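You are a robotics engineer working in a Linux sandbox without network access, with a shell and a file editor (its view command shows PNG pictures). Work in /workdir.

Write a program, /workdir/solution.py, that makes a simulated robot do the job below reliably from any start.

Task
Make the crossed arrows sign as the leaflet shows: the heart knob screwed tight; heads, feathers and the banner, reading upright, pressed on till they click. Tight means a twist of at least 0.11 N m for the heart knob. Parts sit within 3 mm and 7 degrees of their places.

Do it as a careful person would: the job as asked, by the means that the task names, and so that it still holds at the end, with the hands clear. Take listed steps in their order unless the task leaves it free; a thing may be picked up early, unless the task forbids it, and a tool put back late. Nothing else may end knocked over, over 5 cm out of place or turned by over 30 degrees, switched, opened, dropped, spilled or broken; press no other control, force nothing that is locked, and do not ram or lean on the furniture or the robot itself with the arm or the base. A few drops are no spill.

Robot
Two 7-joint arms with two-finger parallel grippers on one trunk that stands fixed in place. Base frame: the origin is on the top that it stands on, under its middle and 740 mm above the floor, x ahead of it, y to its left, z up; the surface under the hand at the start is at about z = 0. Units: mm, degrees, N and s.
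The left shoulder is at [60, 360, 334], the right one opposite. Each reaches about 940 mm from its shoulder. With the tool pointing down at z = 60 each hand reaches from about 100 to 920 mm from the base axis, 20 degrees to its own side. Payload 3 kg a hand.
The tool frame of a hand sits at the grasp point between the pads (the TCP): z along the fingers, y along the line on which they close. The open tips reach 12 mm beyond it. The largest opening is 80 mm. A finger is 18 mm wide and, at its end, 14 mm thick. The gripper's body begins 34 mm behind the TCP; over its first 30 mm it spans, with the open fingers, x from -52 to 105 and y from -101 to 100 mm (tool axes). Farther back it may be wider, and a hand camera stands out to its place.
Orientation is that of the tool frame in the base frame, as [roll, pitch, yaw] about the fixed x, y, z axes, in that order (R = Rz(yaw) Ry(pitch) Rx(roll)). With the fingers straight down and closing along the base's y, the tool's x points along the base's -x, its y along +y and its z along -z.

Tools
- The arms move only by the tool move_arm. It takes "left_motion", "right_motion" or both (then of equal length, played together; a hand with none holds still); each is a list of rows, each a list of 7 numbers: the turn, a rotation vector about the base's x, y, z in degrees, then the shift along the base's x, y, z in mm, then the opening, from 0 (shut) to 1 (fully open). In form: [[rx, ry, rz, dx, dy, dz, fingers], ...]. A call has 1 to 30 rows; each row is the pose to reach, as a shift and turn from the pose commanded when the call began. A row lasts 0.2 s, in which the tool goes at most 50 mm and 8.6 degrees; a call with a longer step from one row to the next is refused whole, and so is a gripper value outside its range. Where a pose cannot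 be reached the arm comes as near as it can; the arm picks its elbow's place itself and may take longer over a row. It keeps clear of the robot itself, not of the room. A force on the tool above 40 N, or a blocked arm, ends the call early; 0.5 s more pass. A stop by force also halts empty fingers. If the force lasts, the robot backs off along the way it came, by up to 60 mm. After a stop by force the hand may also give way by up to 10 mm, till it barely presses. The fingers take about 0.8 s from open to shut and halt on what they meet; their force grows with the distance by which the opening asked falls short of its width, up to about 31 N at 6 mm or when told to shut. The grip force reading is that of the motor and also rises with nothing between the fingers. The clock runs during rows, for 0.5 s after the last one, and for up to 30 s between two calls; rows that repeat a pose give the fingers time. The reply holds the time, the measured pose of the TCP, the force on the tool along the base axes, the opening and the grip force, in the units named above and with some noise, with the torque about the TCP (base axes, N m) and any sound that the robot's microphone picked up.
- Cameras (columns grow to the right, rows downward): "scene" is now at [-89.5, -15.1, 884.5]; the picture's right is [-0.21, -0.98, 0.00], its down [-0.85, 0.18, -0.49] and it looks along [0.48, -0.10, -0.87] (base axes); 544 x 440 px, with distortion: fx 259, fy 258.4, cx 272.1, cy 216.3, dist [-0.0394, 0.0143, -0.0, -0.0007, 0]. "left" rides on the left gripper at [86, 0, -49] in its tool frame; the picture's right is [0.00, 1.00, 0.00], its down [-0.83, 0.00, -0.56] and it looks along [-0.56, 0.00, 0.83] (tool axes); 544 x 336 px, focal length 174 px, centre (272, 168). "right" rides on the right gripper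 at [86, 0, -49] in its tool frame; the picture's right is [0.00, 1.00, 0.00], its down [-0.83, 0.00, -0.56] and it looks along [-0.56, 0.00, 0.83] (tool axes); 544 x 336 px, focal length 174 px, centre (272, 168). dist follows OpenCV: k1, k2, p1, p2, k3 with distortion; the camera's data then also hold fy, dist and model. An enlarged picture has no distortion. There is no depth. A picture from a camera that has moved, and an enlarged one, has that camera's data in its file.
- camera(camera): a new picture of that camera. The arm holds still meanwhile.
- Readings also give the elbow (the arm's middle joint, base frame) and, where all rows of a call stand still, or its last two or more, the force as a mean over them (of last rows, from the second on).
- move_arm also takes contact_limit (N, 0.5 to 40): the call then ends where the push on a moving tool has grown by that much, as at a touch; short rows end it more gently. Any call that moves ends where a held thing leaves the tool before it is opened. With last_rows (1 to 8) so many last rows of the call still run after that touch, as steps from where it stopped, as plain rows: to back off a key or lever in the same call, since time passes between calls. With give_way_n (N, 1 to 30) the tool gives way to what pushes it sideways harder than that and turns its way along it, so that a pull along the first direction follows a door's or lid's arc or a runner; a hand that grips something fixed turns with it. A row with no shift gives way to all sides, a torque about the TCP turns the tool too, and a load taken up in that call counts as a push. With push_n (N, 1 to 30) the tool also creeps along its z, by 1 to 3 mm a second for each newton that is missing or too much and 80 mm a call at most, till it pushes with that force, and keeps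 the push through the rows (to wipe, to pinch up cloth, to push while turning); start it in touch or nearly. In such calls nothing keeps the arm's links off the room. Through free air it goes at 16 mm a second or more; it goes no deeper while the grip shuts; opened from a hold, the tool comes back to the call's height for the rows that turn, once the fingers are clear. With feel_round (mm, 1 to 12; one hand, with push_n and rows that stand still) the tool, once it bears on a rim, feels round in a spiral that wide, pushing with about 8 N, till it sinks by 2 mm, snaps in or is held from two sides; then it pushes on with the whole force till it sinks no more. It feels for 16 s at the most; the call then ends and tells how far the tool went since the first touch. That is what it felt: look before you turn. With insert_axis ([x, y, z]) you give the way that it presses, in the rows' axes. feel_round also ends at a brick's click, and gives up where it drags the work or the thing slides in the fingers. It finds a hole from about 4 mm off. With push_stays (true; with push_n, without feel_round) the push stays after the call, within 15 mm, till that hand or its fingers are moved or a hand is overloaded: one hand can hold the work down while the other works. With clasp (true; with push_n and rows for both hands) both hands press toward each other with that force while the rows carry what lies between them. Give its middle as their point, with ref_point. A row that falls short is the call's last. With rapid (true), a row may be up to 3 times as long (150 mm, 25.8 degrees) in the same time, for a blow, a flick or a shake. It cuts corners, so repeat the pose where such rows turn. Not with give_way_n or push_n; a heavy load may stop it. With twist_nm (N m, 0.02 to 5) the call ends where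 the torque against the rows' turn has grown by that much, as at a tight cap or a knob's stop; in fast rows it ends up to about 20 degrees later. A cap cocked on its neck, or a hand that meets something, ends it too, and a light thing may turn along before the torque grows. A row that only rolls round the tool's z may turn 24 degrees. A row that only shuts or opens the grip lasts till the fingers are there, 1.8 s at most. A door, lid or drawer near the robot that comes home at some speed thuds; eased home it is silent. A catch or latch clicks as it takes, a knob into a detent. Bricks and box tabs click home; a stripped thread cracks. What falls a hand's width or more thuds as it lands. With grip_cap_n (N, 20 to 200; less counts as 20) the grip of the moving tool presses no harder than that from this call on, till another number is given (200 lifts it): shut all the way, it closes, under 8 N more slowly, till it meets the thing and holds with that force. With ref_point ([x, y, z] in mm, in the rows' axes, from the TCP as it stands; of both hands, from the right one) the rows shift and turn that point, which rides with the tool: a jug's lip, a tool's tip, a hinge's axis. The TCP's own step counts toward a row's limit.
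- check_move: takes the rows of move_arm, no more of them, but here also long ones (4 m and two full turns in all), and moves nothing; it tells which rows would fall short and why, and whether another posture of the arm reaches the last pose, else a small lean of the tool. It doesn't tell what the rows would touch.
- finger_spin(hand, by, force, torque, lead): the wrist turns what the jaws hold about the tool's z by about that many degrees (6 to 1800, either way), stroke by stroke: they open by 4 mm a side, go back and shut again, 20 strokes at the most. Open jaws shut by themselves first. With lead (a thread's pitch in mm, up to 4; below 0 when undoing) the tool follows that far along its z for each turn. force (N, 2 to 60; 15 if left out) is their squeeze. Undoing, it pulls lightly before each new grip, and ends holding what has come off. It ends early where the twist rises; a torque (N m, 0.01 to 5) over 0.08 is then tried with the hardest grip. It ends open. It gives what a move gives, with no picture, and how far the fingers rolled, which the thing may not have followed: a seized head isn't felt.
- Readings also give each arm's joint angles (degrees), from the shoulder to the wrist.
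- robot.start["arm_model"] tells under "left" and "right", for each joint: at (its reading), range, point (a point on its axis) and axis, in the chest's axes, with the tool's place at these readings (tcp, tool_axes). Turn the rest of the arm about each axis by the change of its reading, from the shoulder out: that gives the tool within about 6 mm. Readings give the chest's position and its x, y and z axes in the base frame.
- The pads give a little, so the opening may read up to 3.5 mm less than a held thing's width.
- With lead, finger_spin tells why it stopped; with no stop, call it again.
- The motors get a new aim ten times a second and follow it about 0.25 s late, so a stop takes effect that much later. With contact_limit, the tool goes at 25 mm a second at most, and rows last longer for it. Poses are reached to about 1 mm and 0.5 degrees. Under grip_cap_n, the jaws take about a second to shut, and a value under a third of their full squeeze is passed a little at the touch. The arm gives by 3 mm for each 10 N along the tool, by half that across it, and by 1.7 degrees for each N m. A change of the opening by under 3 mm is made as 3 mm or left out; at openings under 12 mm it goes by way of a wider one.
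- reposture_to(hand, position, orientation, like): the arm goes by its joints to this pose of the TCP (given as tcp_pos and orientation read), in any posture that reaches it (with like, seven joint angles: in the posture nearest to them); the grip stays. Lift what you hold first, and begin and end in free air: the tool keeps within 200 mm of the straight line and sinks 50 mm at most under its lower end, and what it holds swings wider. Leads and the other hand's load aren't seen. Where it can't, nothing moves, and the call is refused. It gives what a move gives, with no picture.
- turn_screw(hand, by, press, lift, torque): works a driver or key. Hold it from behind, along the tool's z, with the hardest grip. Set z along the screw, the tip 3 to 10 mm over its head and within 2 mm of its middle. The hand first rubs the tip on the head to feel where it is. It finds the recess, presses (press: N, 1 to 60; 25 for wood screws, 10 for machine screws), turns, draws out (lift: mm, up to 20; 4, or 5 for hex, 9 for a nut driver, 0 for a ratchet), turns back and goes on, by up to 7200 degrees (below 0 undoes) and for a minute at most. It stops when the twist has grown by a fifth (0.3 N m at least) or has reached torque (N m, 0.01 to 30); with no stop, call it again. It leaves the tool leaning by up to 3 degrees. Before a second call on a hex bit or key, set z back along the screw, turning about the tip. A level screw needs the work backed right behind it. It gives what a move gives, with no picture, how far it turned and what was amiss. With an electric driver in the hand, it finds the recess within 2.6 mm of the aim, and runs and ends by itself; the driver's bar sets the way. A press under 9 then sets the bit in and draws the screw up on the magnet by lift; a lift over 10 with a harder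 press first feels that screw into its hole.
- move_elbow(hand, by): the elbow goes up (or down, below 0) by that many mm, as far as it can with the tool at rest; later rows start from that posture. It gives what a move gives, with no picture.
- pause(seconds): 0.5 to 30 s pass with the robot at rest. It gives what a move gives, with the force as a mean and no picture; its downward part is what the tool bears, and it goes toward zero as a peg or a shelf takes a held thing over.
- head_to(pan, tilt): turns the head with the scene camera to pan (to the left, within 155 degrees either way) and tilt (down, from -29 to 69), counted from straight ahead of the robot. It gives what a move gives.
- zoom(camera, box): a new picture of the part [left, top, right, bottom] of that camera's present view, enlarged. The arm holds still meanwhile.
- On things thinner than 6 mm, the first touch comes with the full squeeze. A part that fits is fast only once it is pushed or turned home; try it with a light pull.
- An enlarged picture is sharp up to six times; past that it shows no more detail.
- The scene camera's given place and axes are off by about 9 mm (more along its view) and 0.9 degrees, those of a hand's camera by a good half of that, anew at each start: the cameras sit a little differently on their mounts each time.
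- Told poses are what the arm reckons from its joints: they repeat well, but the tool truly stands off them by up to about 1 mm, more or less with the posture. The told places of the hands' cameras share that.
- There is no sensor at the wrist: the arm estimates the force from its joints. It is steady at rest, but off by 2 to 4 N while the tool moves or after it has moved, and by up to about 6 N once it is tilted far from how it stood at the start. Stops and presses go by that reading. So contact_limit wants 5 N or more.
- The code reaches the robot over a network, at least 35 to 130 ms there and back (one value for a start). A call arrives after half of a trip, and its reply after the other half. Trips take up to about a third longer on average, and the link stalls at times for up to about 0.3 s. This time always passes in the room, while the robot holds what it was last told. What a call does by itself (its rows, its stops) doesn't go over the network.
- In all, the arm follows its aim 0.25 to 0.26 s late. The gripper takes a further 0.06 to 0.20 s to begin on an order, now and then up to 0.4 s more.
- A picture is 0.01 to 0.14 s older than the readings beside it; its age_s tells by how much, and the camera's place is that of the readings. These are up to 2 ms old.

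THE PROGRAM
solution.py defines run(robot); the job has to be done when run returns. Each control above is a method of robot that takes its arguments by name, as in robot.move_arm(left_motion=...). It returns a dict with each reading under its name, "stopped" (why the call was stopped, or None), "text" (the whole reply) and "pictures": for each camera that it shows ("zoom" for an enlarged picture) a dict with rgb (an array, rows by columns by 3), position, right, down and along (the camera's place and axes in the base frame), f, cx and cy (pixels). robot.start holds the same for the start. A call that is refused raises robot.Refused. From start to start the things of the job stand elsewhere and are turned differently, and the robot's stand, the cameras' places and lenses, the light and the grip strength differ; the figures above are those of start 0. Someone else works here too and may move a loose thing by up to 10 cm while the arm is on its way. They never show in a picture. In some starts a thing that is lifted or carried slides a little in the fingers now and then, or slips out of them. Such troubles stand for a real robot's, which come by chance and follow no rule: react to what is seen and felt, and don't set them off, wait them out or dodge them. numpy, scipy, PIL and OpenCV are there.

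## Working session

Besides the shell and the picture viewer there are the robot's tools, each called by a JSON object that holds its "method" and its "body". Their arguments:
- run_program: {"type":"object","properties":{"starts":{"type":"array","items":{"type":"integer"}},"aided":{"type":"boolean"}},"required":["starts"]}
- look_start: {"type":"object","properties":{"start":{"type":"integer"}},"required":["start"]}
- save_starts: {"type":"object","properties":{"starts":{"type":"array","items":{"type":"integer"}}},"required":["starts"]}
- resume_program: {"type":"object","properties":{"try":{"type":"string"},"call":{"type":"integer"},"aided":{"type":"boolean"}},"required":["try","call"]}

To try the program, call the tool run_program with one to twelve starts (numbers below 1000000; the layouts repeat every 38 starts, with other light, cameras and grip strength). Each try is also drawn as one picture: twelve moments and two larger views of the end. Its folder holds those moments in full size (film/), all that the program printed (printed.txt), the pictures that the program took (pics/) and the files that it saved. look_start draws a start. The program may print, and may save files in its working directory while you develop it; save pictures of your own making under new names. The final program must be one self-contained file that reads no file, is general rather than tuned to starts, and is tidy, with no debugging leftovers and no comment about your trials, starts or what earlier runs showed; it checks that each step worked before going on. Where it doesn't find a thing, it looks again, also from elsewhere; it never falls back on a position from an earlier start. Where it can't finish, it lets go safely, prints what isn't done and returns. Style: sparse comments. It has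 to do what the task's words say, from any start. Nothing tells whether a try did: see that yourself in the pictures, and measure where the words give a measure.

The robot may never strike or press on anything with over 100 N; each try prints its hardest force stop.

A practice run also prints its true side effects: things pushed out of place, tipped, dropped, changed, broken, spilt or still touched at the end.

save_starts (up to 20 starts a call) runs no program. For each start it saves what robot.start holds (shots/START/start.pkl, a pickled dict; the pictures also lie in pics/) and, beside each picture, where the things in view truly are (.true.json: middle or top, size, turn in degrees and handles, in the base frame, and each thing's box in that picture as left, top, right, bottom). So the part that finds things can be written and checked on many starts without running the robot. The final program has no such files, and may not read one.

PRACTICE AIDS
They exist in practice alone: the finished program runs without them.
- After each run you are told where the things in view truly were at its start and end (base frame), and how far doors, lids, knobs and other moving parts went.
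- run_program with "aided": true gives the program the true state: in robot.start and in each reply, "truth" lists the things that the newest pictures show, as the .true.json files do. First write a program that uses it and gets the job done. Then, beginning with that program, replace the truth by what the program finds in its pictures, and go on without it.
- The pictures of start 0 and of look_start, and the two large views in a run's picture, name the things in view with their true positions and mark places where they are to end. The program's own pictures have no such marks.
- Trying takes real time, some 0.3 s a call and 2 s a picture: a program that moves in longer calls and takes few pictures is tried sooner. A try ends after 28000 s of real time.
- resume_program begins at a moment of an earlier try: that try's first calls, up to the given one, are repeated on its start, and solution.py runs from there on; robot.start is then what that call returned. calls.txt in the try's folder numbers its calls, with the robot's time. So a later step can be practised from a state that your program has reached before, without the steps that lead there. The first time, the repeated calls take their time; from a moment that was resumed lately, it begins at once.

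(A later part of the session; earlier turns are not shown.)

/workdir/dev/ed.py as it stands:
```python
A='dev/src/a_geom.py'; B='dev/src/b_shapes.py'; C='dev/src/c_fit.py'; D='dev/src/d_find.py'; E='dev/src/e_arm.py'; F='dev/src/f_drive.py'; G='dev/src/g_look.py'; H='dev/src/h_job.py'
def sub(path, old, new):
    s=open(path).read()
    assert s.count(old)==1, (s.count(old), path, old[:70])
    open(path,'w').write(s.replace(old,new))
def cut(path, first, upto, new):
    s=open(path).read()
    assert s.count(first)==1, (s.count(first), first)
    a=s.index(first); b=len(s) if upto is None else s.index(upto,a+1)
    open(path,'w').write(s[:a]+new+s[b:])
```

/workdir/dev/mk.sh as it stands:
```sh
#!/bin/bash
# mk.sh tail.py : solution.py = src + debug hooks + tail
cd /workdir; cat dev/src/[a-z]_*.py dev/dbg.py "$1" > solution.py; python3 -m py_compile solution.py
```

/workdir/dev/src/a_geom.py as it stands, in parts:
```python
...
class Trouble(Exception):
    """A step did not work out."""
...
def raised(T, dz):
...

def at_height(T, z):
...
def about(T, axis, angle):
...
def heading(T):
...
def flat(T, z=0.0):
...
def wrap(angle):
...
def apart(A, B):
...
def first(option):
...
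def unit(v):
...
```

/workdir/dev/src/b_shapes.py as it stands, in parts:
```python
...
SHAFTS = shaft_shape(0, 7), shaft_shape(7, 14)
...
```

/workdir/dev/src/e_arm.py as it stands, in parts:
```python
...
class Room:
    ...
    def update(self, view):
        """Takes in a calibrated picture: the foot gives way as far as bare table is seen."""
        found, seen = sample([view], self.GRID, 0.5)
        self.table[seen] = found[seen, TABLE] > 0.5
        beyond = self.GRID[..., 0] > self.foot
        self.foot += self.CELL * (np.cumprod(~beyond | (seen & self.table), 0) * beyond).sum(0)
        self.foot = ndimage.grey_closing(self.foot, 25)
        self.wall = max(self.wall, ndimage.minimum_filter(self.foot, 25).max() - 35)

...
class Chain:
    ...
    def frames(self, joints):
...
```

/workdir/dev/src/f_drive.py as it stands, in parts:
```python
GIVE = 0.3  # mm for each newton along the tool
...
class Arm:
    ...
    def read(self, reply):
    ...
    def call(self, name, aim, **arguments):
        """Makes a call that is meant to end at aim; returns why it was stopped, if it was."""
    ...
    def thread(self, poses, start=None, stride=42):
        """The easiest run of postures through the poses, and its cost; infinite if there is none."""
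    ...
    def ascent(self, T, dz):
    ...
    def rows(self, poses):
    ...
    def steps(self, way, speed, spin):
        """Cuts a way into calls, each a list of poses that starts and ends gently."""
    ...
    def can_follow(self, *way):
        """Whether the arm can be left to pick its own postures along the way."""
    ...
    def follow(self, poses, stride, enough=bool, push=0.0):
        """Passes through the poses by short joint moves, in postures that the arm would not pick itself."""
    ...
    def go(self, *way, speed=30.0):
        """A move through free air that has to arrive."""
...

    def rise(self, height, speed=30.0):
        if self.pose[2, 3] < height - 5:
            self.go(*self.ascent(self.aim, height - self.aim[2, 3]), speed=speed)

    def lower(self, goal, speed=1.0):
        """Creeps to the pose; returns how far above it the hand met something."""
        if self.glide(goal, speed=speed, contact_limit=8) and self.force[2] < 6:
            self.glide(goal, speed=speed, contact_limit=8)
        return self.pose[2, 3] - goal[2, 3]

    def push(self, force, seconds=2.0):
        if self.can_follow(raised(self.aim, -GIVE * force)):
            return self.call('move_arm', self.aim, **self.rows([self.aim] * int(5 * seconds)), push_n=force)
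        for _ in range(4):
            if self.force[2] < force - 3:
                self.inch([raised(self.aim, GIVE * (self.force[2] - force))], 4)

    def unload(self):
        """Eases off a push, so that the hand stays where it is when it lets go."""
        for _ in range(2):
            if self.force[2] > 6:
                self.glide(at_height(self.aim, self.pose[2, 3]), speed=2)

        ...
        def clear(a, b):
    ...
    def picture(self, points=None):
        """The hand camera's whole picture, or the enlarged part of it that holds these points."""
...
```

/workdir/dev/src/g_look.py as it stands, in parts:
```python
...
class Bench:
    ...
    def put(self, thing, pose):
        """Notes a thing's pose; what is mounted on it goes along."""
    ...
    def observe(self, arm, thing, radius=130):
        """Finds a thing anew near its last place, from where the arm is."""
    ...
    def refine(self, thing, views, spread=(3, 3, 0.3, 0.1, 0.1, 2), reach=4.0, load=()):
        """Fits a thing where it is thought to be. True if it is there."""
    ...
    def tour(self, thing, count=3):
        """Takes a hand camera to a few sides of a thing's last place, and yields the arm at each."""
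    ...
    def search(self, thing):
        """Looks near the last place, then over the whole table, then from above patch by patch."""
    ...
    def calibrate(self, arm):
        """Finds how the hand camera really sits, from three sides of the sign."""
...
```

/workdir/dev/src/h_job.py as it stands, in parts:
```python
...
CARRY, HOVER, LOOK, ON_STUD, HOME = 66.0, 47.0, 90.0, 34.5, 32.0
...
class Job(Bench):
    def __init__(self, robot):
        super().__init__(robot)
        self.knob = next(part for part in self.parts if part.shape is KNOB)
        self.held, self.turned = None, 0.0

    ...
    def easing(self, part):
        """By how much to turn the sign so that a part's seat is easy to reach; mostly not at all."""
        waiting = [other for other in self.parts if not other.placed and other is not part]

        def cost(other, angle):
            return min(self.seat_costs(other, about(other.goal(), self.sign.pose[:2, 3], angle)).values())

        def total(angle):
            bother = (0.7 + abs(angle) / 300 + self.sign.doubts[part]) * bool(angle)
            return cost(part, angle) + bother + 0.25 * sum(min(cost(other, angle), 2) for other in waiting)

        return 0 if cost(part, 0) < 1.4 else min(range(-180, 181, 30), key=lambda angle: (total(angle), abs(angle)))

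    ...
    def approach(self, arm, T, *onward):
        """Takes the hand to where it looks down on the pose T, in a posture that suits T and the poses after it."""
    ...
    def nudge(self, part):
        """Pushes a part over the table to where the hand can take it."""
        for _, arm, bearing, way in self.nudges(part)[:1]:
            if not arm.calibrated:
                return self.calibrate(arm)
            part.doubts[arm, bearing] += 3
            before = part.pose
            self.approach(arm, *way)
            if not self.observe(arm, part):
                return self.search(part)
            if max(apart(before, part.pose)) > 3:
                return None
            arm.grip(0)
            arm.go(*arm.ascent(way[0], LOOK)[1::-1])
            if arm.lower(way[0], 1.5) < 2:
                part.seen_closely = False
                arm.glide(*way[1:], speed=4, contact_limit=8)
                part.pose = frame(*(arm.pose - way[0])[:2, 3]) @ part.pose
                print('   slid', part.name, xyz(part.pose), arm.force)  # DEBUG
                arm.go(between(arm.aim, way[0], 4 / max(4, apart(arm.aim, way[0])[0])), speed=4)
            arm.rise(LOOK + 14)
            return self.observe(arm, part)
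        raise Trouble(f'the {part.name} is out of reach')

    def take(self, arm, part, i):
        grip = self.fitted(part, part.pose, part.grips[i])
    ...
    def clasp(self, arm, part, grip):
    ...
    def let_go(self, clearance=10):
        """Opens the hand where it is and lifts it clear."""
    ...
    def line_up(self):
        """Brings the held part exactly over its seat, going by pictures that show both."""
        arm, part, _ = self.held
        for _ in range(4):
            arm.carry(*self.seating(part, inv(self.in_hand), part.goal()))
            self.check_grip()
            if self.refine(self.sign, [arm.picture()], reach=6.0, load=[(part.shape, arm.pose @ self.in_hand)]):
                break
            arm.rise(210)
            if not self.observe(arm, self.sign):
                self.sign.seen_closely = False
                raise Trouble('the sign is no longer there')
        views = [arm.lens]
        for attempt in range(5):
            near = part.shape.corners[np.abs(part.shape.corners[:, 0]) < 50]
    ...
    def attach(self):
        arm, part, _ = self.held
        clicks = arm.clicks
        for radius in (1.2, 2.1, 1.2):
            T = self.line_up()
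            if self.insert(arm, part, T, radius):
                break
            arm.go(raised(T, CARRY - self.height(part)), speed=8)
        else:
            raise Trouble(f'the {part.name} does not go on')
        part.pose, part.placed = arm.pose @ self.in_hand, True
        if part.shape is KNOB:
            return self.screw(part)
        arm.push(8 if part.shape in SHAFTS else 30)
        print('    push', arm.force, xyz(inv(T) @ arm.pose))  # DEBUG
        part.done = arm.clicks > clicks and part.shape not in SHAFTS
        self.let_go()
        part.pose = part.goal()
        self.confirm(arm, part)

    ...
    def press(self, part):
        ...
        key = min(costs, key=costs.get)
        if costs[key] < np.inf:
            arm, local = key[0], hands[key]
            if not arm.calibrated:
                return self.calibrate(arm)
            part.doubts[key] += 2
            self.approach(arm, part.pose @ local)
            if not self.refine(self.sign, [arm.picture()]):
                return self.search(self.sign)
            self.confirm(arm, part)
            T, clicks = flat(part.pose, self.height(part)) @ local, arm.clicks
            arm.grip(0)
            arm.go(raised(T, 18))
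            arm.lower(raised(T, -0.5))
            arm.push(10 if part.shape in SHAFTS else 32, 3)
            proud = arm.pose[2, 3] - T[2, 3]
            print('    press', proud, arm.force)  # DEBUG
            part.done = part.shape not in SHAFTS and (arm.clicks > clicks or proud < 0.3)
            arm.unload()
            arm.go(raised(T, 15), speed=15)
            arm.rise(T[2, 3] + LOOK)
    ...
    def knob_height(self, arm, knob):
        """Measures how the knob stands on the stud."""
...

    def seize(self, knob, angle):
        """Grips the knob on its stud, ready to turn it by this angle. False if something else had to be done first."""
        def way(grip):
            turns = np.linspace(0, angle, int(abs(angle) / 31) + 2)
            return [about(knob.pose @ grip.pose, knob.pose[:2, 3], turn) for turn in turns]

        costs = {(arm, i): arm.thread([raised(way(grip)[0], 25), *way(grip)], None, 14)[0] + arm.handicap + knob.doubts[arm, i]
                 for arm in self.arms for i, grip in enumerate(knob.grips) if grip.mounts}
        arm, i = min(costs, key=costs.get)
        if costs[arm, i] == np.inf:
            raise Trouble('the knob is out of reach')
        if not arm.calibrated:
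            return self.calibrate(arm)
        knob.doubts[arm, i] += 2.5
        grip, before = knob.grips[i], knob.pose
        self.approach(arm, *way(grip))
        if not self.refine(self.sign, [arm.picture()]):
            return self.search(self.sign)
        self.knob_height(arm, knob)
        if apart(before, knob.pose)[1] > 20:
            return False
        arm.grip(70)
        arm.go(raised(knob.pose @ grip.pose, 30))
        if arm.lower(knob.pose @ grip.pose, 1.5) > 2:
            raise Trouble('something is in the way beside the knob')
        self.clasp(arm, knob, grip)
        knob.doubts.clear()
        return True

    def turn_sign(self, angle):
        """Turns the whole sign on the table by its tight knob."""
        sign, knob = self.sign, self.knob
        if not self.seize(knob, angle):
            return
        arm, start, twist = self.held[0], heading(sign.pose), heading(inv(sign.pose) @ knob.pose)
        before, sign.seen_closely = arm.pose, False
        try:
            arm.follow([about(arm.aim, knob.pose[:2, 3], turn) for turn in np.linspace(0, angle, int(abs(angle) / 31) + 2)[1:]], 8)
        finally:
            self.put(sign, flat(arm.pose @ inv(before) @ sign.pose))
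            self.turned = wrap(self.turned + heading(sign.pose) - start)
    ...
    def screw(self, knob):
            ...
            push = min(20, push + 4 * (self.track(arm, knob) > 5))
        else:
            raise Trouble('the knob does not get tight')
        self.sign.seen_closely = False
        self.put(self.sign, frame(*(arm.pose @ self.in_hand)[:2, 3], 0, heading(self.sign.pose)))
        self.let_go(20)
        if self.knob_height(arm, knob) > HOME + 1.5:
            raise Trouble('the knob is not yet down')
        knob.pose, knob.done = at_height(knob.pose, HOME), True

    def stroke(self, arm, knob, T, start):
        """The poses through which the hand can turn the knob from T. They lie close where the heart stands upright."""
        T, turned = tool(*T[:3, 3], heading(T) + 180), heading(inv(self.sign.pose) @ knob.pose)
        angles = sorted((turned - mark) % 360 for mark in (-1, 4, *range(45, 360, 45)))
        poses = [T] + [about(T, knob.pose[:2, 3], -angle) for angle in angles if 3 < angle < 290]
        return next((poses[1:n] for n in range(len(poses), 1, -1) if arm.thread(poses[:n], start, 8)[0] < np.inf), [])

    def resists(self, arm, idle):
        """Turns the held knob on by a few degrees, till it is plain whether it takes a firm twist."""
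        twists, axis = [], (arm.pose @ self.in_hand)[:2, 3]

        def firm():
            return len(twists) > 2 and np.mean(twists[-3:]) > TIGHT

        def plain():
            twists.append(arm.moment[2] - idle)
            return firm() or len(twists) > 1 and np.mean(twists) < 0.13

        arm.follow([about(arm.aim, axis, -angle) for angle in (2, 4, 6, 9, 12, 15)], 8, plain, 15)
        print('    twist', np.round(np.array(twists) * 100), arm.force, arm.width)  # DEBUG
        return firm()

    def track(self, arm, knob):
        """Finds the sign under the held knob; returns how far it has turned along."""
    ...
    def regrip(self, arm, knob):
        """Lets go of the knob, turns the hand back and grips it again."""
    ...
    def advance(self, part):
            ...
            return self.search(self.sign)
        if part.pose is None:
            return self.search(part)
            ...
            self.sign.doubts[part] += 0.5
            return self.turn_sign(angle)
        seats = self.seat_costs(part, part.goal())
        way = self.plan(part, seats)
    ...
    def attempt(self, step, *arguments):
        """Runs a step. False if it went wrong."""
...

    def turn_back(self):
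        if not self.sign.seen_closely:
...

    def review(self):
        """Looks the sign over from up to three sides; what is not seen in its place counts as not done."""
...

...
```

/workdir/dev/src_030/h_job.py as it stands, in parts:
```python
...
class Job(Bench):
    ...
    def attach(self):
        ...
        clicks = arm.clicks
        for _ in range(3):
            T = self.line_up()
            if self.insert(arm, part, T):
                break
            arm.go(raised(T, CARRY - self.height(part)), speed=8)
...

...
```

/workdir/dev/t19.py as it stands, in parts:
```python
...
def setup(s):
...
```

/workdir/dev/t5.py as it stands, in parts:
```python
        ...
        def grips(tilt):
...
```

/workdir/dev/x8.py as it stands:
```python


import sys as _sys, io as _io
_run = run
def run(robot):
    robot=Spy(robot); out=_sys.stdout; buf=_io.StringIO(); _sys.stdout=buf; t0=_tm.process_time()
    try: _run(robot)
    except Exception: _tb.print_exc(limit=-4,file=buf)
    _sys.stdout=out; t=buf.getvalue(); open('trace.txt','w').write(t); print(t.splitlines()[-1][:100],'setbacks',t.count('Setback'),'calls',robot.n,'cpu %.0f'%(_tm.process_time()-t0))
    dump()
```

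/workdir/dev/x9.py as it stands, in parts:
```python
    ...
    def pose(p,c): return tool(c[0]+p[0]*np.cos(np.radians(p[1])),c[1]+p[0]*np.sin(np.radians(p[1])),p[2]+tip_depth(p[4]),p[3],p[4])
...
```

```bash
cd /workdir; cp -r dev/src dev/src_033; cat > /tmp/e1.py <<'EOF'
exec(open('dev/ed.py').read())
# foot steps over a part
sub(E, '''        """Takes in a calibrated picture: the foot gives way as far as bare table is seen."""
''', '''        """Takes in a calibrated picture: the foot gives way as far as bare table is seen, also beyond a narrow part."""
''')
sub(E, '''        beyond = self.GRID[..., 0] > self.foot
        self.foot += self.CELL * (np.cumprod(~beyond | (seen & self.table), 0) * beyond).sum(0)
''', '''        beyond, bare = self.GRID[..., 0] > self.foot, seen & self.table
        bare |= ndimage.binary_closing(ndimage.binary_opening(bare, np.ones((2, 6))), np.ones((10, 1)))
        self.foot += self.CELL * (np.cumprod(~beyond | bare, 0) * beyond).sum(0)
''')
# leaning rise
cut(F, '    def rise(self', '    def lower(self', '''    def rise(self, height, speed=30.0):
        """Lifts the hand, and leans it on the way where the wrist can't go straight up."""
        start = self.aim
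        if start[2, 3] < height - 5:
            aside = unit(np.cross((0, 0, 1), np.r_[start[:2, 3] - self.base, 0])) @ start[:3, :3]
            ways = [[T @ twist(np.r_[0, 0, 0, aside * angle * min(1, (T - start)[2, 3] / 50)]) for T in self.ascent(start, height - start[2, 3])]
                    for angle in (0, 10, -10, 20, -20, 30)]
            self.go(*next((way for way in ways if self.thread(way, self.joints)[1]), ways[0]), speed=speed)

''')
# push
cut(F, '    def push(self', '    def unload(self', '''    def push(self, force, seconds=2.0):
        """Bears down with this force; by small steps and only till a click where the arm has to be led."""
        if self.can_follow(raised(self.aim, -GIVE * force)):
            return self.call('move_arm', self.aim, **self.rows([self.aim] * int(5 * seconds)), push_n=force)
        clicks, poses = self.clicks, [raised(self.aim, -depth) for depth in np.arange(1.5, GIVE * force + 6, 1.5)]
        return self.follow(poses, 4, lambda: self.clicks > clicks or self.force[2] > force - 3)

''')
sub(H, '''        arm.push(8 if part.shape in SHAFTS else 30)
''', '''        if arm.clicks == clicks:
            arm.push(8 if part.shape in SHAFTS else 30)
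''')
# sign turning
sub(H, "self.held, self.turned = None, 0.0", "self.held, self.facing, self.twists = None, None, [0.0]")
sub(H, '''        """By how much to turn the sign so that a part's seat is easy to reach; mostly not at all."""''',
 '''        """By how much to turn the sign clockwise so that a part's seat is easy to reach; mostly not at all."""''')
sub(H, "bother = (0.7 + abs(angle) / 300 + self.sign.doubts[part]) * bool(angle)", "bother = (0.8 - angle / 600 + self.sign.doubts[part]) * bool(angle)")
sub(H, "min(range(-180, 181, 30), key=lambda angle: (total(angle), abs(angle)))", "min(range(0, -360, -30), key=total)")
cut(H, '    def seize(self', '    def stroke(self', '''    def seize(self, knob, angle):
        """Grips the knob on its stud, ready to turn it by this angle or a share of it, which it returns.

        Returns nothing if something else had to be done first.
        """
        def way(grip, turn):
            return self.spin(knob.pose @ grip.pose, turn)

        costs = {(arm, i, angle / parts): parts + arm.handicap + knob.doubts[arm, i]
                 + arm.thread([raised(knob.pose @ grip.pose, 25), *way(grip, angle / parts)], None, 14)[0]
                 for arm in self.arms for i, grip in enumerate(knob.grips) if grip.mounts for parts in range(1, 2 - int(angle / 100))}
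        arm, i, turn = min(costs, key=costs.get)
        if costs[arm, i, turn] == np.inf:
            raise Trouble('the knob is out of reach')
        if not arm.calibrated:
            return self.calibrate(arm)
        knob.doubts[arm, i] += 2.5
        grip, before = knob.grips[i], knob.pose
        self.approach(arm, *way(grip, turn))
        if not self.refine(self.sign, [arm.picture()]):
            return self.search(self.sign)
        self.knob_height(arm, knob)
        if apart(before, knob.pose)[1] > 20:
            return None
        arm.grip(70)
        arm.go(raised(knob.pose @ grip.pose, 30))
        if arm.lower(knob.pose @ grip.pose, 1.5) > 2:
            raise Trouble('something is in the way beside the knob')
        self.clasp(arm, knob, grip)
        knob.doubts.clear()
        return turn

    def spin(self, T, angle):
        return [about(T, self.knob.pose[:2, 3], turn) for turn in np.linspace(0, angle, int(abs(angle) / 31) + 2)]

    def leave(self, arm, knob):
        """Lets go of the knob on its stud; returns how high it stands."""
        self.let_go(20)
        self.sign.seen_closely = self.refine(self.sign, [arm.picture()], (3, 3, 0.3, 0.1, 0.1, 5), 6.0)
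        return self.knob_height(arm, knob)

    def turn_sign(self, goal):
        """Turns the whole sign on the table to this heading, by its tight knob; only clockwise, which keeps that tight."""
        sign, knob = self.sign, self.knob
        for _ in range(6):
            if not sign.seen_closely:
                self.search(sign)
            angle = 15 - (heading(sign.pose) - goal + 15) % 360
            if angle > -15:
                return
            turn = self.seize(knob, angle)
            if turn:
                arm, sign.seen_closely = self.held[0], False
                before, twist = arm.pose, heading(inv(sign.pose) @ knob.pose)  # DEBUG
                before = arm.pose
                try:
                    arm.follow(self.spin(arm.aim, turn)[1:], 8)
                finally:
                    self.put(sign, flat(arm.pose @ inv(before) @ sign.pose))
                self.leave(arm, knob)
                print('   turned', round(angle), round(turn), sign.seen_closely, 'knob %.1f -> %.1f' % (twist, heading(inv(sign.pose) @ knob.pose)))  # DEBUG

    def screw(self, knob):
        """Turns the held knob home, stroke by stroke, bearing down so that the sign stays put."""
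        arm, push, twists = self.held[0], 10, self.twists

        def rising():
            twists.append(arm.moment[2])
            last = twists[-2:] - np.median(twists)
            return last[-1] > 0.26 or last.mean() > 0.17 or arm.pose[2, 3] < 52

        tight = len(twists) > 1 and self.resists(arm)
        for _ in range(40):
            if tight:
                break
            poses = self.stroke(arm, knob, arm.aim, arm.joints)
            if not poses:
                self.regrip(arm, knob)
                continue
            try:
                stopped = arm.follow([arm.aim, *poses], 8, rising, push)
                print('    turn', len(poses), np.round(np.array(twists[-len(poses) - 1:]) * 100), arm.force, arm.joints.round())  # DEBUG
                tight = stopped and self.resists(arm)
            except Trouble:
                pass
            push = min(20, push + 4 * (self.track(arm, knob) > 5))
        else:
            raise Trouble('the knob does not get tight')
        if self.leave(arm, knob) > HOME + 1.5:
            raise Trouble('the knob is not yet down')
        knob.pose, knob.done, self.facing = at_height(knob.pose, HOME), True, heading(self.sign.pose) if self.facing is None else self.facing

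''')
sub(H, "    def resists(self, arm, idle):", "    def resists(self, arm):")
sub(H, "        twists, axis = [], (arm.pose @ self.in_hand)[:2, 3]\n", "        twists, idle, axis = [], np.median(self.twists), (arm.pose @ self.in_hand)[:2, 3]\n")
sub(H, "return firm() or len(twists) > 1 and np.mean(twists) < 0.13", "return firm() or len(twists) > 2 and np.mean(twists) < 0.13")
sub(H, "        knob.pose, knob.done, self.facing = at_height(knob.pose, HOME), True, heading(self.sign.pose) if self.facing is None else self.facing\n",
 "        knob.pose, knob.done = at_height(knob.pose, HOME), True\n")
sub(H, "            return self.turn_sign(angle)\n", "            return self.turn_sign(heading(self.sign.pose) + angle)\n")
sub(H, '''            return self.search(self.sign)
        if part.pose is None:
''', '''            return self.search(self.sign)
        if self.facing is None:
            self.facing = heading(self.sign.pose)
        if part.pose is None:
''')
cut(H, '    def turn_back(self', '    def review(self', '')
sub(H, '''            for _ in range(4):
                if abs(self.turned) > 10 and not self.attempt(self.turn_back):
                    self.attempt(self.recover)
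''', '''            for _ in range(3):
                if self.knob.done and abs(wrap(heading(self.sign.pose) - self.facing)) > 25 and not self.attempt(self.turn_sign, self.facing):
                    self.attempt(self.recover)
''')
# out of reach: look from other sides once
sub(H, '''        raise Trouble(f'the {part.name} is out of reach')

    def take(''', '''        for arm in self.tour(part):
            self.observe(arm, part)
        raise Trouble(f'the {part.name} is out of reach')

    def take(''')
EOF
python3 /tmp/e1.py && dev/mk.sh dev/x8.py && echo ok; cat dev/t19.py | head -50
```

```text
ok
from t5 import *
class R: pass
def setup(s):
    r=R(); r.start=pickle.load(open(f'/workdir/shots/{s}/start.pkl','rb')); T=layout(s); b=Job(r); room=b.room
    room.wall=(740. if max(t['centre'][0] for t in T.values())>700 or 'light switch rocker' not in T else 690.)-20; room.foot[:]=room.wall
    G=room.GRID; room.table[:]=(G[...,0]>0)&(G[...,0]<room.wall)&(G[...,1]>min(-480,min(t['centre'][1] for n,t in T.items() if n in names)-60))&(G[...,1]<330)
    for n,t in T.items():
        if 'leaflet' in n and 'size' in t:
            m=np.abs(G[0,:,1]-t['centre'][1])<t['size'][0]/2+15; room.foot[m]=t['centre'][0]-t['size'][1]/2-10
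    room.table&=G[...,0]<room.foot
    for n,th in zip(names,[b.sign,*b.parts]):
        if n in T:
            th.pose=frame(*T[n]['centre'][:2],0,T[n]['yaw']); th.seen_closely=True
            P=lattice(th.shape.low,th.shape.high,2).reshape(-1,3); P=P[th.shape.height_at(P)>0]
            room.table[room.cells(*apply(th.pose,P).T[:2])]=False
    for a in b.arms:
        a.calibrated=True; a.handicap=0; a.pose=a.aim=a.home; q=a.chain.solve(a.home); a.joints=a.parked=q[a.chain.strain(q,np.array([[0,0,5000,1.]]*8)).argmin()]
    return b,T
def mount(b,p):
    if p.pose is not None:
        P=lattice(p.shape.low,p.shape.high,2).reshape(-1,3); b.room.table[b.room.cells(*apply(p.pose,P).T[:2])]=True
    p.pose=p.goal(); p.placed=True
if __name__=='__main__':
  for s in map(int,sys.argv[1:]):
    b,T=setup(s); out=[]; t0=time.time()
    for p in b.parts:
        seats=b.seat_costs(p,p.goal()); m=min(seats.values())
        if m==np.inf: out.append('SHIFT')
        elif p.pose is None: out.append('?')
        else:
            w=b.plan(p,seats)
            out.append('DRAG(%d,%d)'%tuple(p.pose[:2,3]) if w is None else w[0].side[0]+('relay%d'%p.grips[w[1]].tilt if w[3] is not None else '')+('!%d'%m if m>4 else ''))
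        mount(b,p)
    print(s,'sign',xyz(b.sign.pose)[[0,1,5]].astype(int),' '.join(out),'%.0fs'%(time.time()-t0),flush=True)
```

```bash
cd /workdir/dev; cat t5.py | head -20; cat > t58.py <<'EOF'
from t19 import *
b,T=setup(18); a=b.arms[0]
for q in ([87.9,30.1,-37.5,127.9,-145.1,-32.2,87.2],):
    a.joints=np.array(q); a.pose=a.aim=a.chain.frames(a.joints)[0,7]; start=a.aim; height=147
    aside = unit(np.cross((0, 0, 1), np.r_[start[:2, 3] - a.base, 0])) @ start[:3, :3]
    for angle in (0,10,-10,20,-20,30):
        way=[T @ twist(np.r_[0, 0, 0, aside * angle * min(1, (T - start)[2, 3] / 50)]) for T in a.ascent(start, height - start[2, 3])]
        c,run=a.thread(way,a.joints); print(angle,round(c,1),run and run[-1].round(), a.thread(sum(a.steps(way,20,10),[]),a.joints,20)[0])
EOF
python3 t58.py
```

```text
from vis import *
import time
names=['round sign','white arrow shaft','brown arrow shaft','heart knob','white arrow head','brown arrow head','white arrow feather','brown arrow feather','word banner']
def layout(s):
    T={}
    for c in ['scene','left','right']:
        for t in json.load(open(f'/workdir/shots/{s}/pics/000_{c}.true.json'))['things']: T[t['name']]=t
    return T
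def trueroom(T):
    r=Room(); r.wall=740. if max(t['centre'][0] for t in T.values())>700 or 'light switch rocker' not in T else 690.; r.foot[:]=2000
    for n,t in T.items():
        if 'leaflet' in n and 'size' in t:
            m=np.abs(r.YS-t['centre'][1])<t['size'][0]/2+5; r.foot[m]=t['centre'][0]-t['size'][1]/2
    return r
if __name__=='__main__':
  for s in range(38):
    st=pickle.load(open(f'/workdir/shots/{s}/start.pkl','rb')); T=layout(s); room=trueroom(T)
    C={h:Chain(h,st,room) for h in('left','right')}; far=np.array([[0,0,5000,1.]])
    def best(h,P):
        q=C[h].solve(P)
0 inf None inf
10 inf None inf
-10 3.2 [ 109.   18.  -60.  136. -144.  -29.   84.] 3.3830421912170996
20 inf None inf
-20 3.0 [ 128.   13.  -84.  150. -116.  -19.   50.] 2.526730207063794
30 inf None inf
```

{"method": "run_program", "body": {"starts": [148,132,87,117,118,89,91,95]}}

```text
start 148: the program ran to its end; ended at 1378 s after 972 calls; force stops 1, the hardest at 46 N; side effects: none; picture: runs/034_start148/film.png
truly, at the start (base frame, mm): round sign middle [295.0, -353.0, 21.0], turned 139.0 degrees; white arrow shaft middle [282.0, -81.0, 12.0], turned 176.0 degrees; brown arrow shaft middle [506.0, -523.0, 12.0], turned 92.0 degrees; white arrow head middle [405.0, -588.0, 5.0], turned 84.0 degrees; white arrow feather middle [433.0, 3.0, 5.0], turned -117.0 degrees; brown arrow head middle [329.0, 34.0, 5.0], turned 97.0 degrees; heart knob middle [371.0, -677.0, 13.0], turned 173.0 degrees; word banner middle [600.0, -628.0, 5.0], turned -118.0 degrees; leaflet middle [632.0, -315.0, 133.0], turned -90.0 degrees; red short wedge block middle [421.0, 133.0, 9.0], turned -3.0 degrees; pink long wedge block middle [428.0, 206.0,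 9.0], turned 4.0 degrees; pink slim slant block middle [283.0, 131.0, 9.0], turned 4.0 degrees; white square block middle [428.0, 277.0, 9.0], turned -176.0 degrees
truly, at the end (base frame, mm): round sign middle [289.0, -352.0, 21.0], turned 141.0 degrees; white arrow shaft middle [289.0, -352.0, 29.0], turned -174.0 degrees; brown arrow shaft middle [289.0, -352.0, 29.0], turned -84.0 degrees; white arrow head middle [194.0, -362.0, 37.0], turned -174.0 degrees; white arrow feather middle [373.0, -343.0, 37.0], turned -174.0 degrees; brown arrow head middle [300.0, -447.0, 37.0], turned -83.0 degrees; brown arrow feather middle [280.0, -267.0, 37.0], turned -83.0 degrees; heart knob middle [290.0, -351.0, 45.0], turned 130.0 degrees; word banner middle [347.0, -280.0, 23.0], turned 141.0 degrees; quilt frame middle [358.0, 455.0, 18.0], turned -90.0 degrees; leaflet middle [632.0, 455.0, 133.0], turned -90.0 degrees; white square block middle [428.0, 277.0, 9.0], turned -176.0 degrees; pink long wedge block middle [428.0, 631.0, 9.0], turned 177.0 degrees; teal wide slant block middle [283.0, 277.0, 9.0], turned -176.0 degrees
truly, parts that move: light switch rocker turns from -7 (shut) to 7 (open) degrees: 7 at the start, 7 to 7 on the way, 7 at the end
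The sign is finished. setbacks 4 calls 972 cpu 325

start 132: the program ran to its end; ended at 843 s after 672 calls; force stops 0; side effects: none; picture: runs/034_start132/film.png
truly, at the start (base frame, mm): round sign middle [263.0, -32.0, 21.0], turned 78.0 degrees; white arrow shaft middle [496.0, 30.0, 12.0], turned -91.0 degrees; brown arrow shaft middle [461.0, -248.0, 12.0], turned -102.0 degrees; white arrow head middle [164.0, -231.0, 5.0], turned -157.0 degrees; white arrow feather middle [257.0, 204.0, 5.0], turned -178.0 degrees; brown arrow head middle [427.0, 276.0, 5.0], turned 90.0 degrees; brown arrow feather middle [265.0, -312.0, 5.0], turned -140.0 degrees; heart knob middle [306.0, -398.0, 13.0], turned 175.0 degrees; word banner middle [348.0, -247.0, 5.0], turned -98.0 degrees; leaflet middle [632.0, -15.0, 133.0], turned -90.0 degrees; light switch rocker middle [734.0, -450.0, 453.0], turned to 7.0 degrees (shut -7.0, open 7.0)
truly, at the end (base frame, mm): round sign middle [265.0, -33.0, 21.0], turned 78.0 degrees; white arrow shaft middle [265.0, -33.0, 29.0], turned 123.0 degrees; brown arrow shaft middle [266.0, -33.0, 29.0], turned -148.0 degrees; white arrow head middle [214.0, 47.0, 37.0], turned 122.0 degrees; white arrow feather middle [311.0, -105.0, 37.0], turned 122.0 degrees; brown arrow head middle [185.0, -84.0, 37.0], turned -148.0 degrees; brown arrow feather middle [337.0, 12.0, 37.0], turned -147.0 degrees; heart knob middle [267.0, -33.0, 45.0], turned 78.0 degrees; word banner middle [355.0, -52.0, 23.0], turned 77.0 degrees; red short wedge block middle [421.0, 433.0, 9.0], turned -3.0 degrees; pink long wedge block middle [428.0, 506.0, 9.0], turned 4.0 degrees; pink slim slant block middle [283.0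, 431.0, 9.0], turned 4.0 degrees; red square block middle [283.0, 504.0, 9.0], turned -178.0 degrees; white square block middle [428.0, 577.0, 9.0], turned -176.0 degrees; teal wide slant block middle [283.0, 577.0, 9.0], turned -176.0 degrees
truly, parts that move: light switch rocker turns from -7 (shut) to 7 (open) degrees: 7 at the start, 7 to 7 on the way, 7 at the end
The sign is finished. setbacks 1 calls 672 cpu 95

start 87: the program ran to its end; ended at 1380 s after 1077 calls; force stops 0; side effects: none; picture: runs/034_start87/film.png
truly, at the start (base frame, mm): round sign middle [339.0, -441.0, 21.0], turned -87.0 degrees; white arrow shaft middle [438.0, -181.0, 12.0], turned -95.0 degrees; brown arrow shaft middle [281.0, -634.0, 12.0], turned 24.0 degrees; white arrow head middle [420.0, -745.0, 5.0], turned 146.0 degrees; white arrow feather middle [100.0, -176.0, 5.0], turned -175.0 degrees; brown arrow head middle [278.0, -123.0, 5.0], turned -45.0 degrees; brown arrow feather middle [521.0, -767.0, 5.0], turned -167.0 degrees; word banner middle [475.0, -646.0, 5.0], turned 64.0 degrees; red short wedge block middle [422.0, 33.0, 9.0], turned -3.0 degrees; leaflet middle [607.0, -287.0, 133.0], turned -87.0 degrees; pink long wedge block middle [428.0, 106.0, 9.0], turned 4.0 degrees; white square block middle [428.0, 177.0, 9.0], turned -176.0 degrees; pink slim slant block middle [283.0, 31.0, 9.0], turned 4.0 degrees; red square block middle [283.0, 104.0, 9.0], turned -178.0 degrees; teal wide slant block middle [283.0, 177.0, 9.0], turned -176.0 degrees; leaflet middle [632.0, 355.0, 133.0], turned -90.0 degrees
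truly, at the end (base frame, mm): round sign middle [343.0, -442.0, 21.0], turned -87.0 degrees; white arrow shaft middle [343.0, -442.0, 29.0], turned -42.0 degrees; brown arrow shaft middle [344.0, -442.0, 29.0], turned 48.0 degrees; white arrow head middle [415.0, -505.0, 37.0], turned -42.0 degrees; white arrow feather middle [280.0, -385.0, 37.0], turned -42.0 degrees; brown arrow head middle [407.0, -371.0, 37.0], turned 48.0 degrees; brown arrow feather middle [287.0, -505.0, 37.0], turned 48.0 degrees; heart knob middle [342.0, -442.0, 45.0], turned -107.0 degrees; word banner middle [251.0, -447.0, 23.0], turned -87.0 degrees; quilt frame middle [358.0, 355.0, 18.0], turned -90.0 degrees; pink long wedge block middle [428.0, 531.0, 9.0], turned 177.0 degrees; leaflet middle [632.0, 355.0, 133.0], turned -90.0 degrees; pink slim slant block middle [428.0, 606.0, 9.0], turned 177.0 degrees; red short wedge block middle [276.0, 604.0, 9.0], turned -178.0 degrees
truly, parts that move: light switch rocker turns from -7 (shut) to 7 (open) degrees: 7 at the start, 7 to 7 on the way, 7 at the end
The sign is finished. setbacks 10 calls 1077 cpu 165

start 117: the program ran to its end; ended at 1033 s after 858 calls; force stops 0; side effects: none; picture: runs/034_start117/film.png
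truly, at the start (base frame, mm): round sign middle [381.0, -510.0, 21.0], turned -85.0 degrees; white arrow shaft middle [358.0, -322.0, 12.0], turned -15.0 degrees; brown arrow shaft middle [88.0, -645.0, 12.0], turned -111.0 degrees; white arrow head middle [142.0, -459.0, 5.0], turned 42.0 degrees; white arrow feather middle [310.0, -202.0, 5.0], turned 146.0 degrees; brown arrow head middle [154.0, -264.0, 5.0], turned -112.0 degrees; brown arrow feather middle [189.0, -806.0, 5.0], turned -54.0 degrees; heart knob middle [378.0, -777.0, 13.0], turned 139.0 degrees; word banner middle [250.0, -712.0, 5.0], turned -179.0 degrees; pink long wedge block middle [428.0, 6.0, 9.0], turned 4.0 degrees; red short wedge block middle [422.0, -67.0, 9.0], turned -3.0 degrees; white square block middle [428.0, 77.0, 9.0], turned -176.0 degrees; red square block middle [283.0, 4.0, 9.0], turned -178.0 degrees; pink slim slant block middle [283.0, -69.0, 9.0], turned 4.0 degrees; teal wide slant block middle [283.0, 77.0, 9.0], turned -176.0 degrees; leaflet middle [632.0, 255.0, 133.0], turned -90.0 degrees
truly, at the end (base frame, mm): round sign middle [384.0, -511.0, 21.0], turned -80.0 degrees; white arrow shaft middle [383.0, -511.0, 29.0], turned -36.0 degrees; brown arrow shaft middle [384.0, -511.0, 29.0], turned 55.0 degrees; white arrow head middle [461.0, -566.0, 37.0], turned -35.0 degrees; white arrow feather middle [314.0, -462.0, 37.0], turned -36.0 degrees; brown arrow head middle [439.0, -433.0, 37.0], turned 55.0 degrees; brown arrow feather middle [335.0, -580.0, 37.0], turned 55.0 degrees; heart knob middle [382.0, -511.0, 45.0], turned -86.0 degrees; word banner middle [293.0, -527.0, 23.0], turned -81.0 degrees; pink long wedge block middle [428.0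, 431.0, 9.0], turned 177.0 degrees; pink slim slant block middle [428.0, 506.0, 9.0], turned 177.0 degrees; red short wedge block middle [276.0, 504.0, 9.0], turned -178.0 degrees; teal wide slant block middle [428.0, 579.0, 9.0], turned 2.0 degrees; quilt frame middle [358.0, 255.0, 18.0], turned -90.0 degrees; leaflet middle [632.0, 255.0, 133.0], turned -90.0 degrees
truly, parts that move: light switch rocker turns from -7 (shut) to 7 (open) degrees: 7 at the start, 7 to 7 on the way, 7 at the end
The sign is finished. setbacks 3 calls 858 cpu 117

start 118: the program ran to its end; ended at 799 s after 678 calls; force stops 0; side effects: none; picture: runs/034_start118/film.png
truly, at the start (base frame, mm): round sign middle [325.0, -48.0, 21.0], turned -88.0 degrees; white arrow shaft middle [443.0, 200.0, 12.0], turned -82.0 degrees; brown arrow shaft middle [305.0, -251.0, 12.0], turned -11.0 degrees; white arrow head middle [376.0, -393.0, 5.0], turned -11.0 degrees; white arrow feather middle [274.0, 244.0, 5.0], turned -147.0 degrees; brown arrow head middle [135.0, 64.0, 5.0], turned 24.0 degrees; brown arrow feather middle [251.0, -456.0, 5.0], turned 175.0 degrees; heart knob middle [184.0, -368.0, 13.0], turned -63.0 degrees; word banner middle [492.0, -398.0, 5.0], turned -21.0 degrees; leaflet middle [582.0, -65.0, 133.0], turned -90.0 degrees; light switch rocker middle [684.0, -500.0, 453.0], turned to 7.0 degrees (shut -7.0, open 7.0)
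truly, at the end (base frame, mm): round sign middle [318.0, -57.0, 21.0], turned -98.0 degrees; white arrow shaft middle [319.0, -58.0, 29.0], turned -53.0 degrees; brown arrow shaft middle [319.0, -57.0, 29.0], turned 37.0 degrees; white arrow head middle [376.0, -133.0, 37.0], turned -53.0 degrees; white arrow feather middle [267.0, 10.0, 37.0], turned -53.0 degrees; brown arrow head middle [394.0, 1.0, 37.0], turned 37.0 degrees; brown arrow feather middle [251.0, -109.0, 37.0], turned 37.0 degrees; heart knob middle [317.0, -57.0, 45.0], turned -98.0 degrees; word banner middle [227.0, -45.0, 23.0], turned -98.0 degrees; pink long wedge block middle [378.0, 456.0, 9.0], turned 4.0 degrees; red short wedge block middle [372.0, 383.0, 9.0], turned -3.0 degrees; white square block middle [378.0, 527.0, 9.0], turned -176.0 degrees; pink slim slant block middle [233.0, 381.0, 9.0], turned 4.0 degrees; teal wide slant block middle [233.0, 527.0, 9.0], turned -176.0 degrees
truly, parts that move: light switch rocker turns from -7 (shut) to 7 (open) degrees: 7 at the start, 7 to 7 on the way, 7 at the end
The sign is finished. setbacks 2 calls 678 cpu 96

start 89: the program ran to its end; ended at 713 s after 609 calls; force stops 0; side effects: none; picture: runs/034_start89/film.png
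truly, at the start (base frame, mm): round sign middle [360.0, 11.0, 21.0], turned 3.0 degrees; white arrow shaft middle [411.0, 220.0, 12.0], turned 11.0 degrees; brown arrow shaft middle [361.0, -223.0, 12.0], turned 151.0 degrees; white arrow head middle [177.0, 34.0, 5.0], turned 169.0 degrees; white arrow feather middle [111.0, 158.0, 5.0], turned -116.0 degrees; brown arrow head middle [179.0, 286.0, 5.0], turned -70.0 degrees; brown arrow feather middle [344.0, -356.0, 5.0], turned 145.0 degrees; heart knob middle [150.0, -103.0, 13.0], turned -51.0 degrees; word banner middle [467.0, -351.0, 5.0], turned -62.0 degrees; leaflet middle [632.0, -15.0, 133.0], turned -90.0 degrees; light switch rocker middle [734.0, -450.0, 453.0], turned to 7.0 degrees (shut -7.0, open 7.0)
truly, at the end (base frame, mm): round sign middle [361.0, 13.0, 21.0], turned 1.0 degrees; white arrow shaft middle [361.0, 12.0, 29.0], turned 46.0 degrees; brown arrow shaft middle [361.0, 12.0, 29.0], turned 136.0 degrees; white arrow head middle [427.0, 81.0, 37.0], turned 46.0 degrees; white arrow feather middle [111.0, 158.0, 5.0], turned -116.0 degrees; brown arrow head middle [179.0, 286.0, 5.0], turned -70.0 degrees; brown arrow feather middle [344.0, -356.0, 5.0], turned 145.0 degrees; heart knob middle [361.0, 11.0, 45.0], turned 3.0 degrees; word banner middle [467.0, -351.0, 5.0], turned -62.0 degrees; red short wedge block middle [421.0, 433.0, 9.0], turned -3.0 degrees; pink long wedge block middle [428.0, 506.0, 9.0], turned 4.0 degrees; pink slim slant block middle [283.0, 431.0, 9.0], turned 4.0 degrees; red square block middle [283.0, 504.0, 9.0], turned -178.0 degrees; white square block middle [428.0, 577.0, 9.0], turned -176.0 degrees; teal wide slant block middle [283.0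, 577.0, 9.0], turned -176.0 degrees
truly, parts that move: light switch rocker turns from -7 (shut) to 7 (open) degrees: 7 at the start, 7 to 7 on the way, 7 at the end
Not done: brown head, white feather, brown feather, banner. setbacks 14 calls 609 cpu 105

start 91: the program ran to its end; ended at 2138 s after 1288 calls; force stops 0; side effects: none; picture: runs/034_start91/film.png
truly, at the start (base frame, mm): round sign middle [356.0, -336.0, 21.0], turned -88.0 degrees; white arrow shaft middle [294.0, -138.0, 12.0], turned -14.0 degrees; brown arrow shaft middle [234.0, -719.0, 12.0], turned -18.0 degrees; white arrow feather middle [335.0, 6.0, 5.0], turned -129.0 degrees; brown arrow head middle [226.0, -51.0, 5.0], turned 49.0 degrees; brown arrow feather middle [300.0, -616.0, 5.0], turned 7.0 degrees; heart knob middle [438.0, -560.0, 13.0], turned 3.0 degrees; word banner middle [551.0, -656.0, 5.0], turned -106.0 degrees; leaflet middle [618.0, -341.0, 133.0], turned -88.0 degrees; red short wedge block middle [421.0, 133.0, 9.0], turned -3.0 degrees; light switch rocker middle [734.0, -750.0, 453.0], turned to 7.0 degrees (shut -7.0, open 7.0); pink long wedge block middle [428.0, 206.0, 9.0], turned 4.0 degrees
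truly, at the end (base frame, mm): round sign middle [353.0, -342.0, 21.0], turned -88.0 degrees; white arrow shaft middle [354.0, -342.0, 29.0], turned -44.0 degrees; brown arrow shaft middle [353.0, -342.0, 29.0], turned 47.0 degrees; white arrow head middle [423.0, -408.0, 37.0], turned -44.0 degrees; white arrow feather middle [440.0, -80.0, 5.0], turned 79.0 degrees; brown arrow head middle [419.0, -272.0, 37.0], turned 47.0 degrees; brown arrow feather middle [300.0, -616.0, 5.0], turned 7.0 degrees; heart knob middle [352.0, -342.0, 45.0], turned -87.0 degrees; word banner middle [551.0, -656.0, 5.0], turned -106.0 degrees; quilt frame middle [358.0, 455.0, 18.0], turned -90.0 degrees; leaflet middle [632.0, 455.0, 133.0], turned -90.0 degrees; white square block middle [428.0, 277.0, 9.0], turned -176.0 degrees; pink long wedge block middle [428.0, 631.0, 9.0], turned 177.0 degrees; teal wide slant block middle [283.0, 277.0, 9.0], turned -176.0 degrees
truly, parts that move: light switch rocker turns from -7 (shut) to 7 (open) degrees: 7 at the start, 7 to 7 on the way, 7 at the end
Not done: white feather, brown feather, banner. setbacks 13 calls 1288 cpu 1258

start 95: the program ran to its end; ended at 909 s after 764 calls; force stops 0; side effects: none; picture: runs/034_start95/film.png
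truly, at the start (base frame, mm): round sign middle [344.0, -394.0, 21.0], turned -105.0 degrees; white arrow shaft middle [496.0, -144.0, 12.0], turned -15.0 degrees; brown arrow shaft middle [339.0, -596.0, 12.0], turned 163.0 degrees; white arrow head middle [488.0, -705.0, 5.0], turned -50.0 degrees; white arrow feather middle [257.0, -140.0, 5.0], turned -15.0 degrees; brown arrow head middle [292.0, -43.0, 5.0], turned 39.0 degrees; brown arrow feather middle [163.0, -716.0, 5.0], turned 82.0 degrees; heart knob middle [94.0, -571.0, 13.0], turned -3.0 degrees; word banner middle [281.0, -728.0, 5.0], turned 105.0 degrees; red short wedge block middle [422.0, 33.0, 9.0], turned -3.0 degrees; pink long wedge block middle [428.0, 106.0, 9.0], turned 4.0 degrees; white square block middle [428.0, 177.0, 9.0], turned -176.0 degrees; pink slim slant block middle [283.0, 31.0, 9.0], turned 4.0 degrees; red square block middle [283.0, 104.0, 9.0], turned -178.0 degrees; teal wide slant block middle [283.0, 177.0, 9.0], turned -176.0 degrees; leaflet middle [632.0, 355.0, 133.0], turned -90.0 degrees
truly, at the end (base frame, mm): round sign middle [343.0, -396.0, 21.0], turned -98.0 degrees; white arrow shaft middle [343.0, -396.0, 29.0], turned -53.0 degrees; brown arrow shaft middle [343.0, -396.0, 29.0], turned 37.0 degrees; white arrow head middle [400.0, -472.0, 37.0], turned -54.0 degrees; white arrow feather middle [292.0, -328.0, 37.0], turned -53.0 degrees; brown arrow head middle [420.0, -339.0, 37.0], turned 37.0 degrees; brown arrow feather middle [275.0, -447.0, 37.0], turned 36.0 degrees; heart knob middle [342.0, -395.0, 45.0], turned -116.0 degrees; word banner middle [252.0, -382.0, 23.0], turned -98.0 degrees; quilt frame middle [358.0, 355.0, 18.0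], turned -90.0 degrees; pink long wedge block middle [428.0, 531.0, 9.0], turned 177.0 degrees; leaflet middle [632.0, 355.0, 133.0], turned -90.0 degrees; pink slim slant block middle [428.0, 606.0, 9.0], turned 177.0 degrees; red short wedge block middle [276.0, 604.0, 9.0], turned -178.0 degrees
The sign is finished. setbacks 4 calls 764 cpu 97
```

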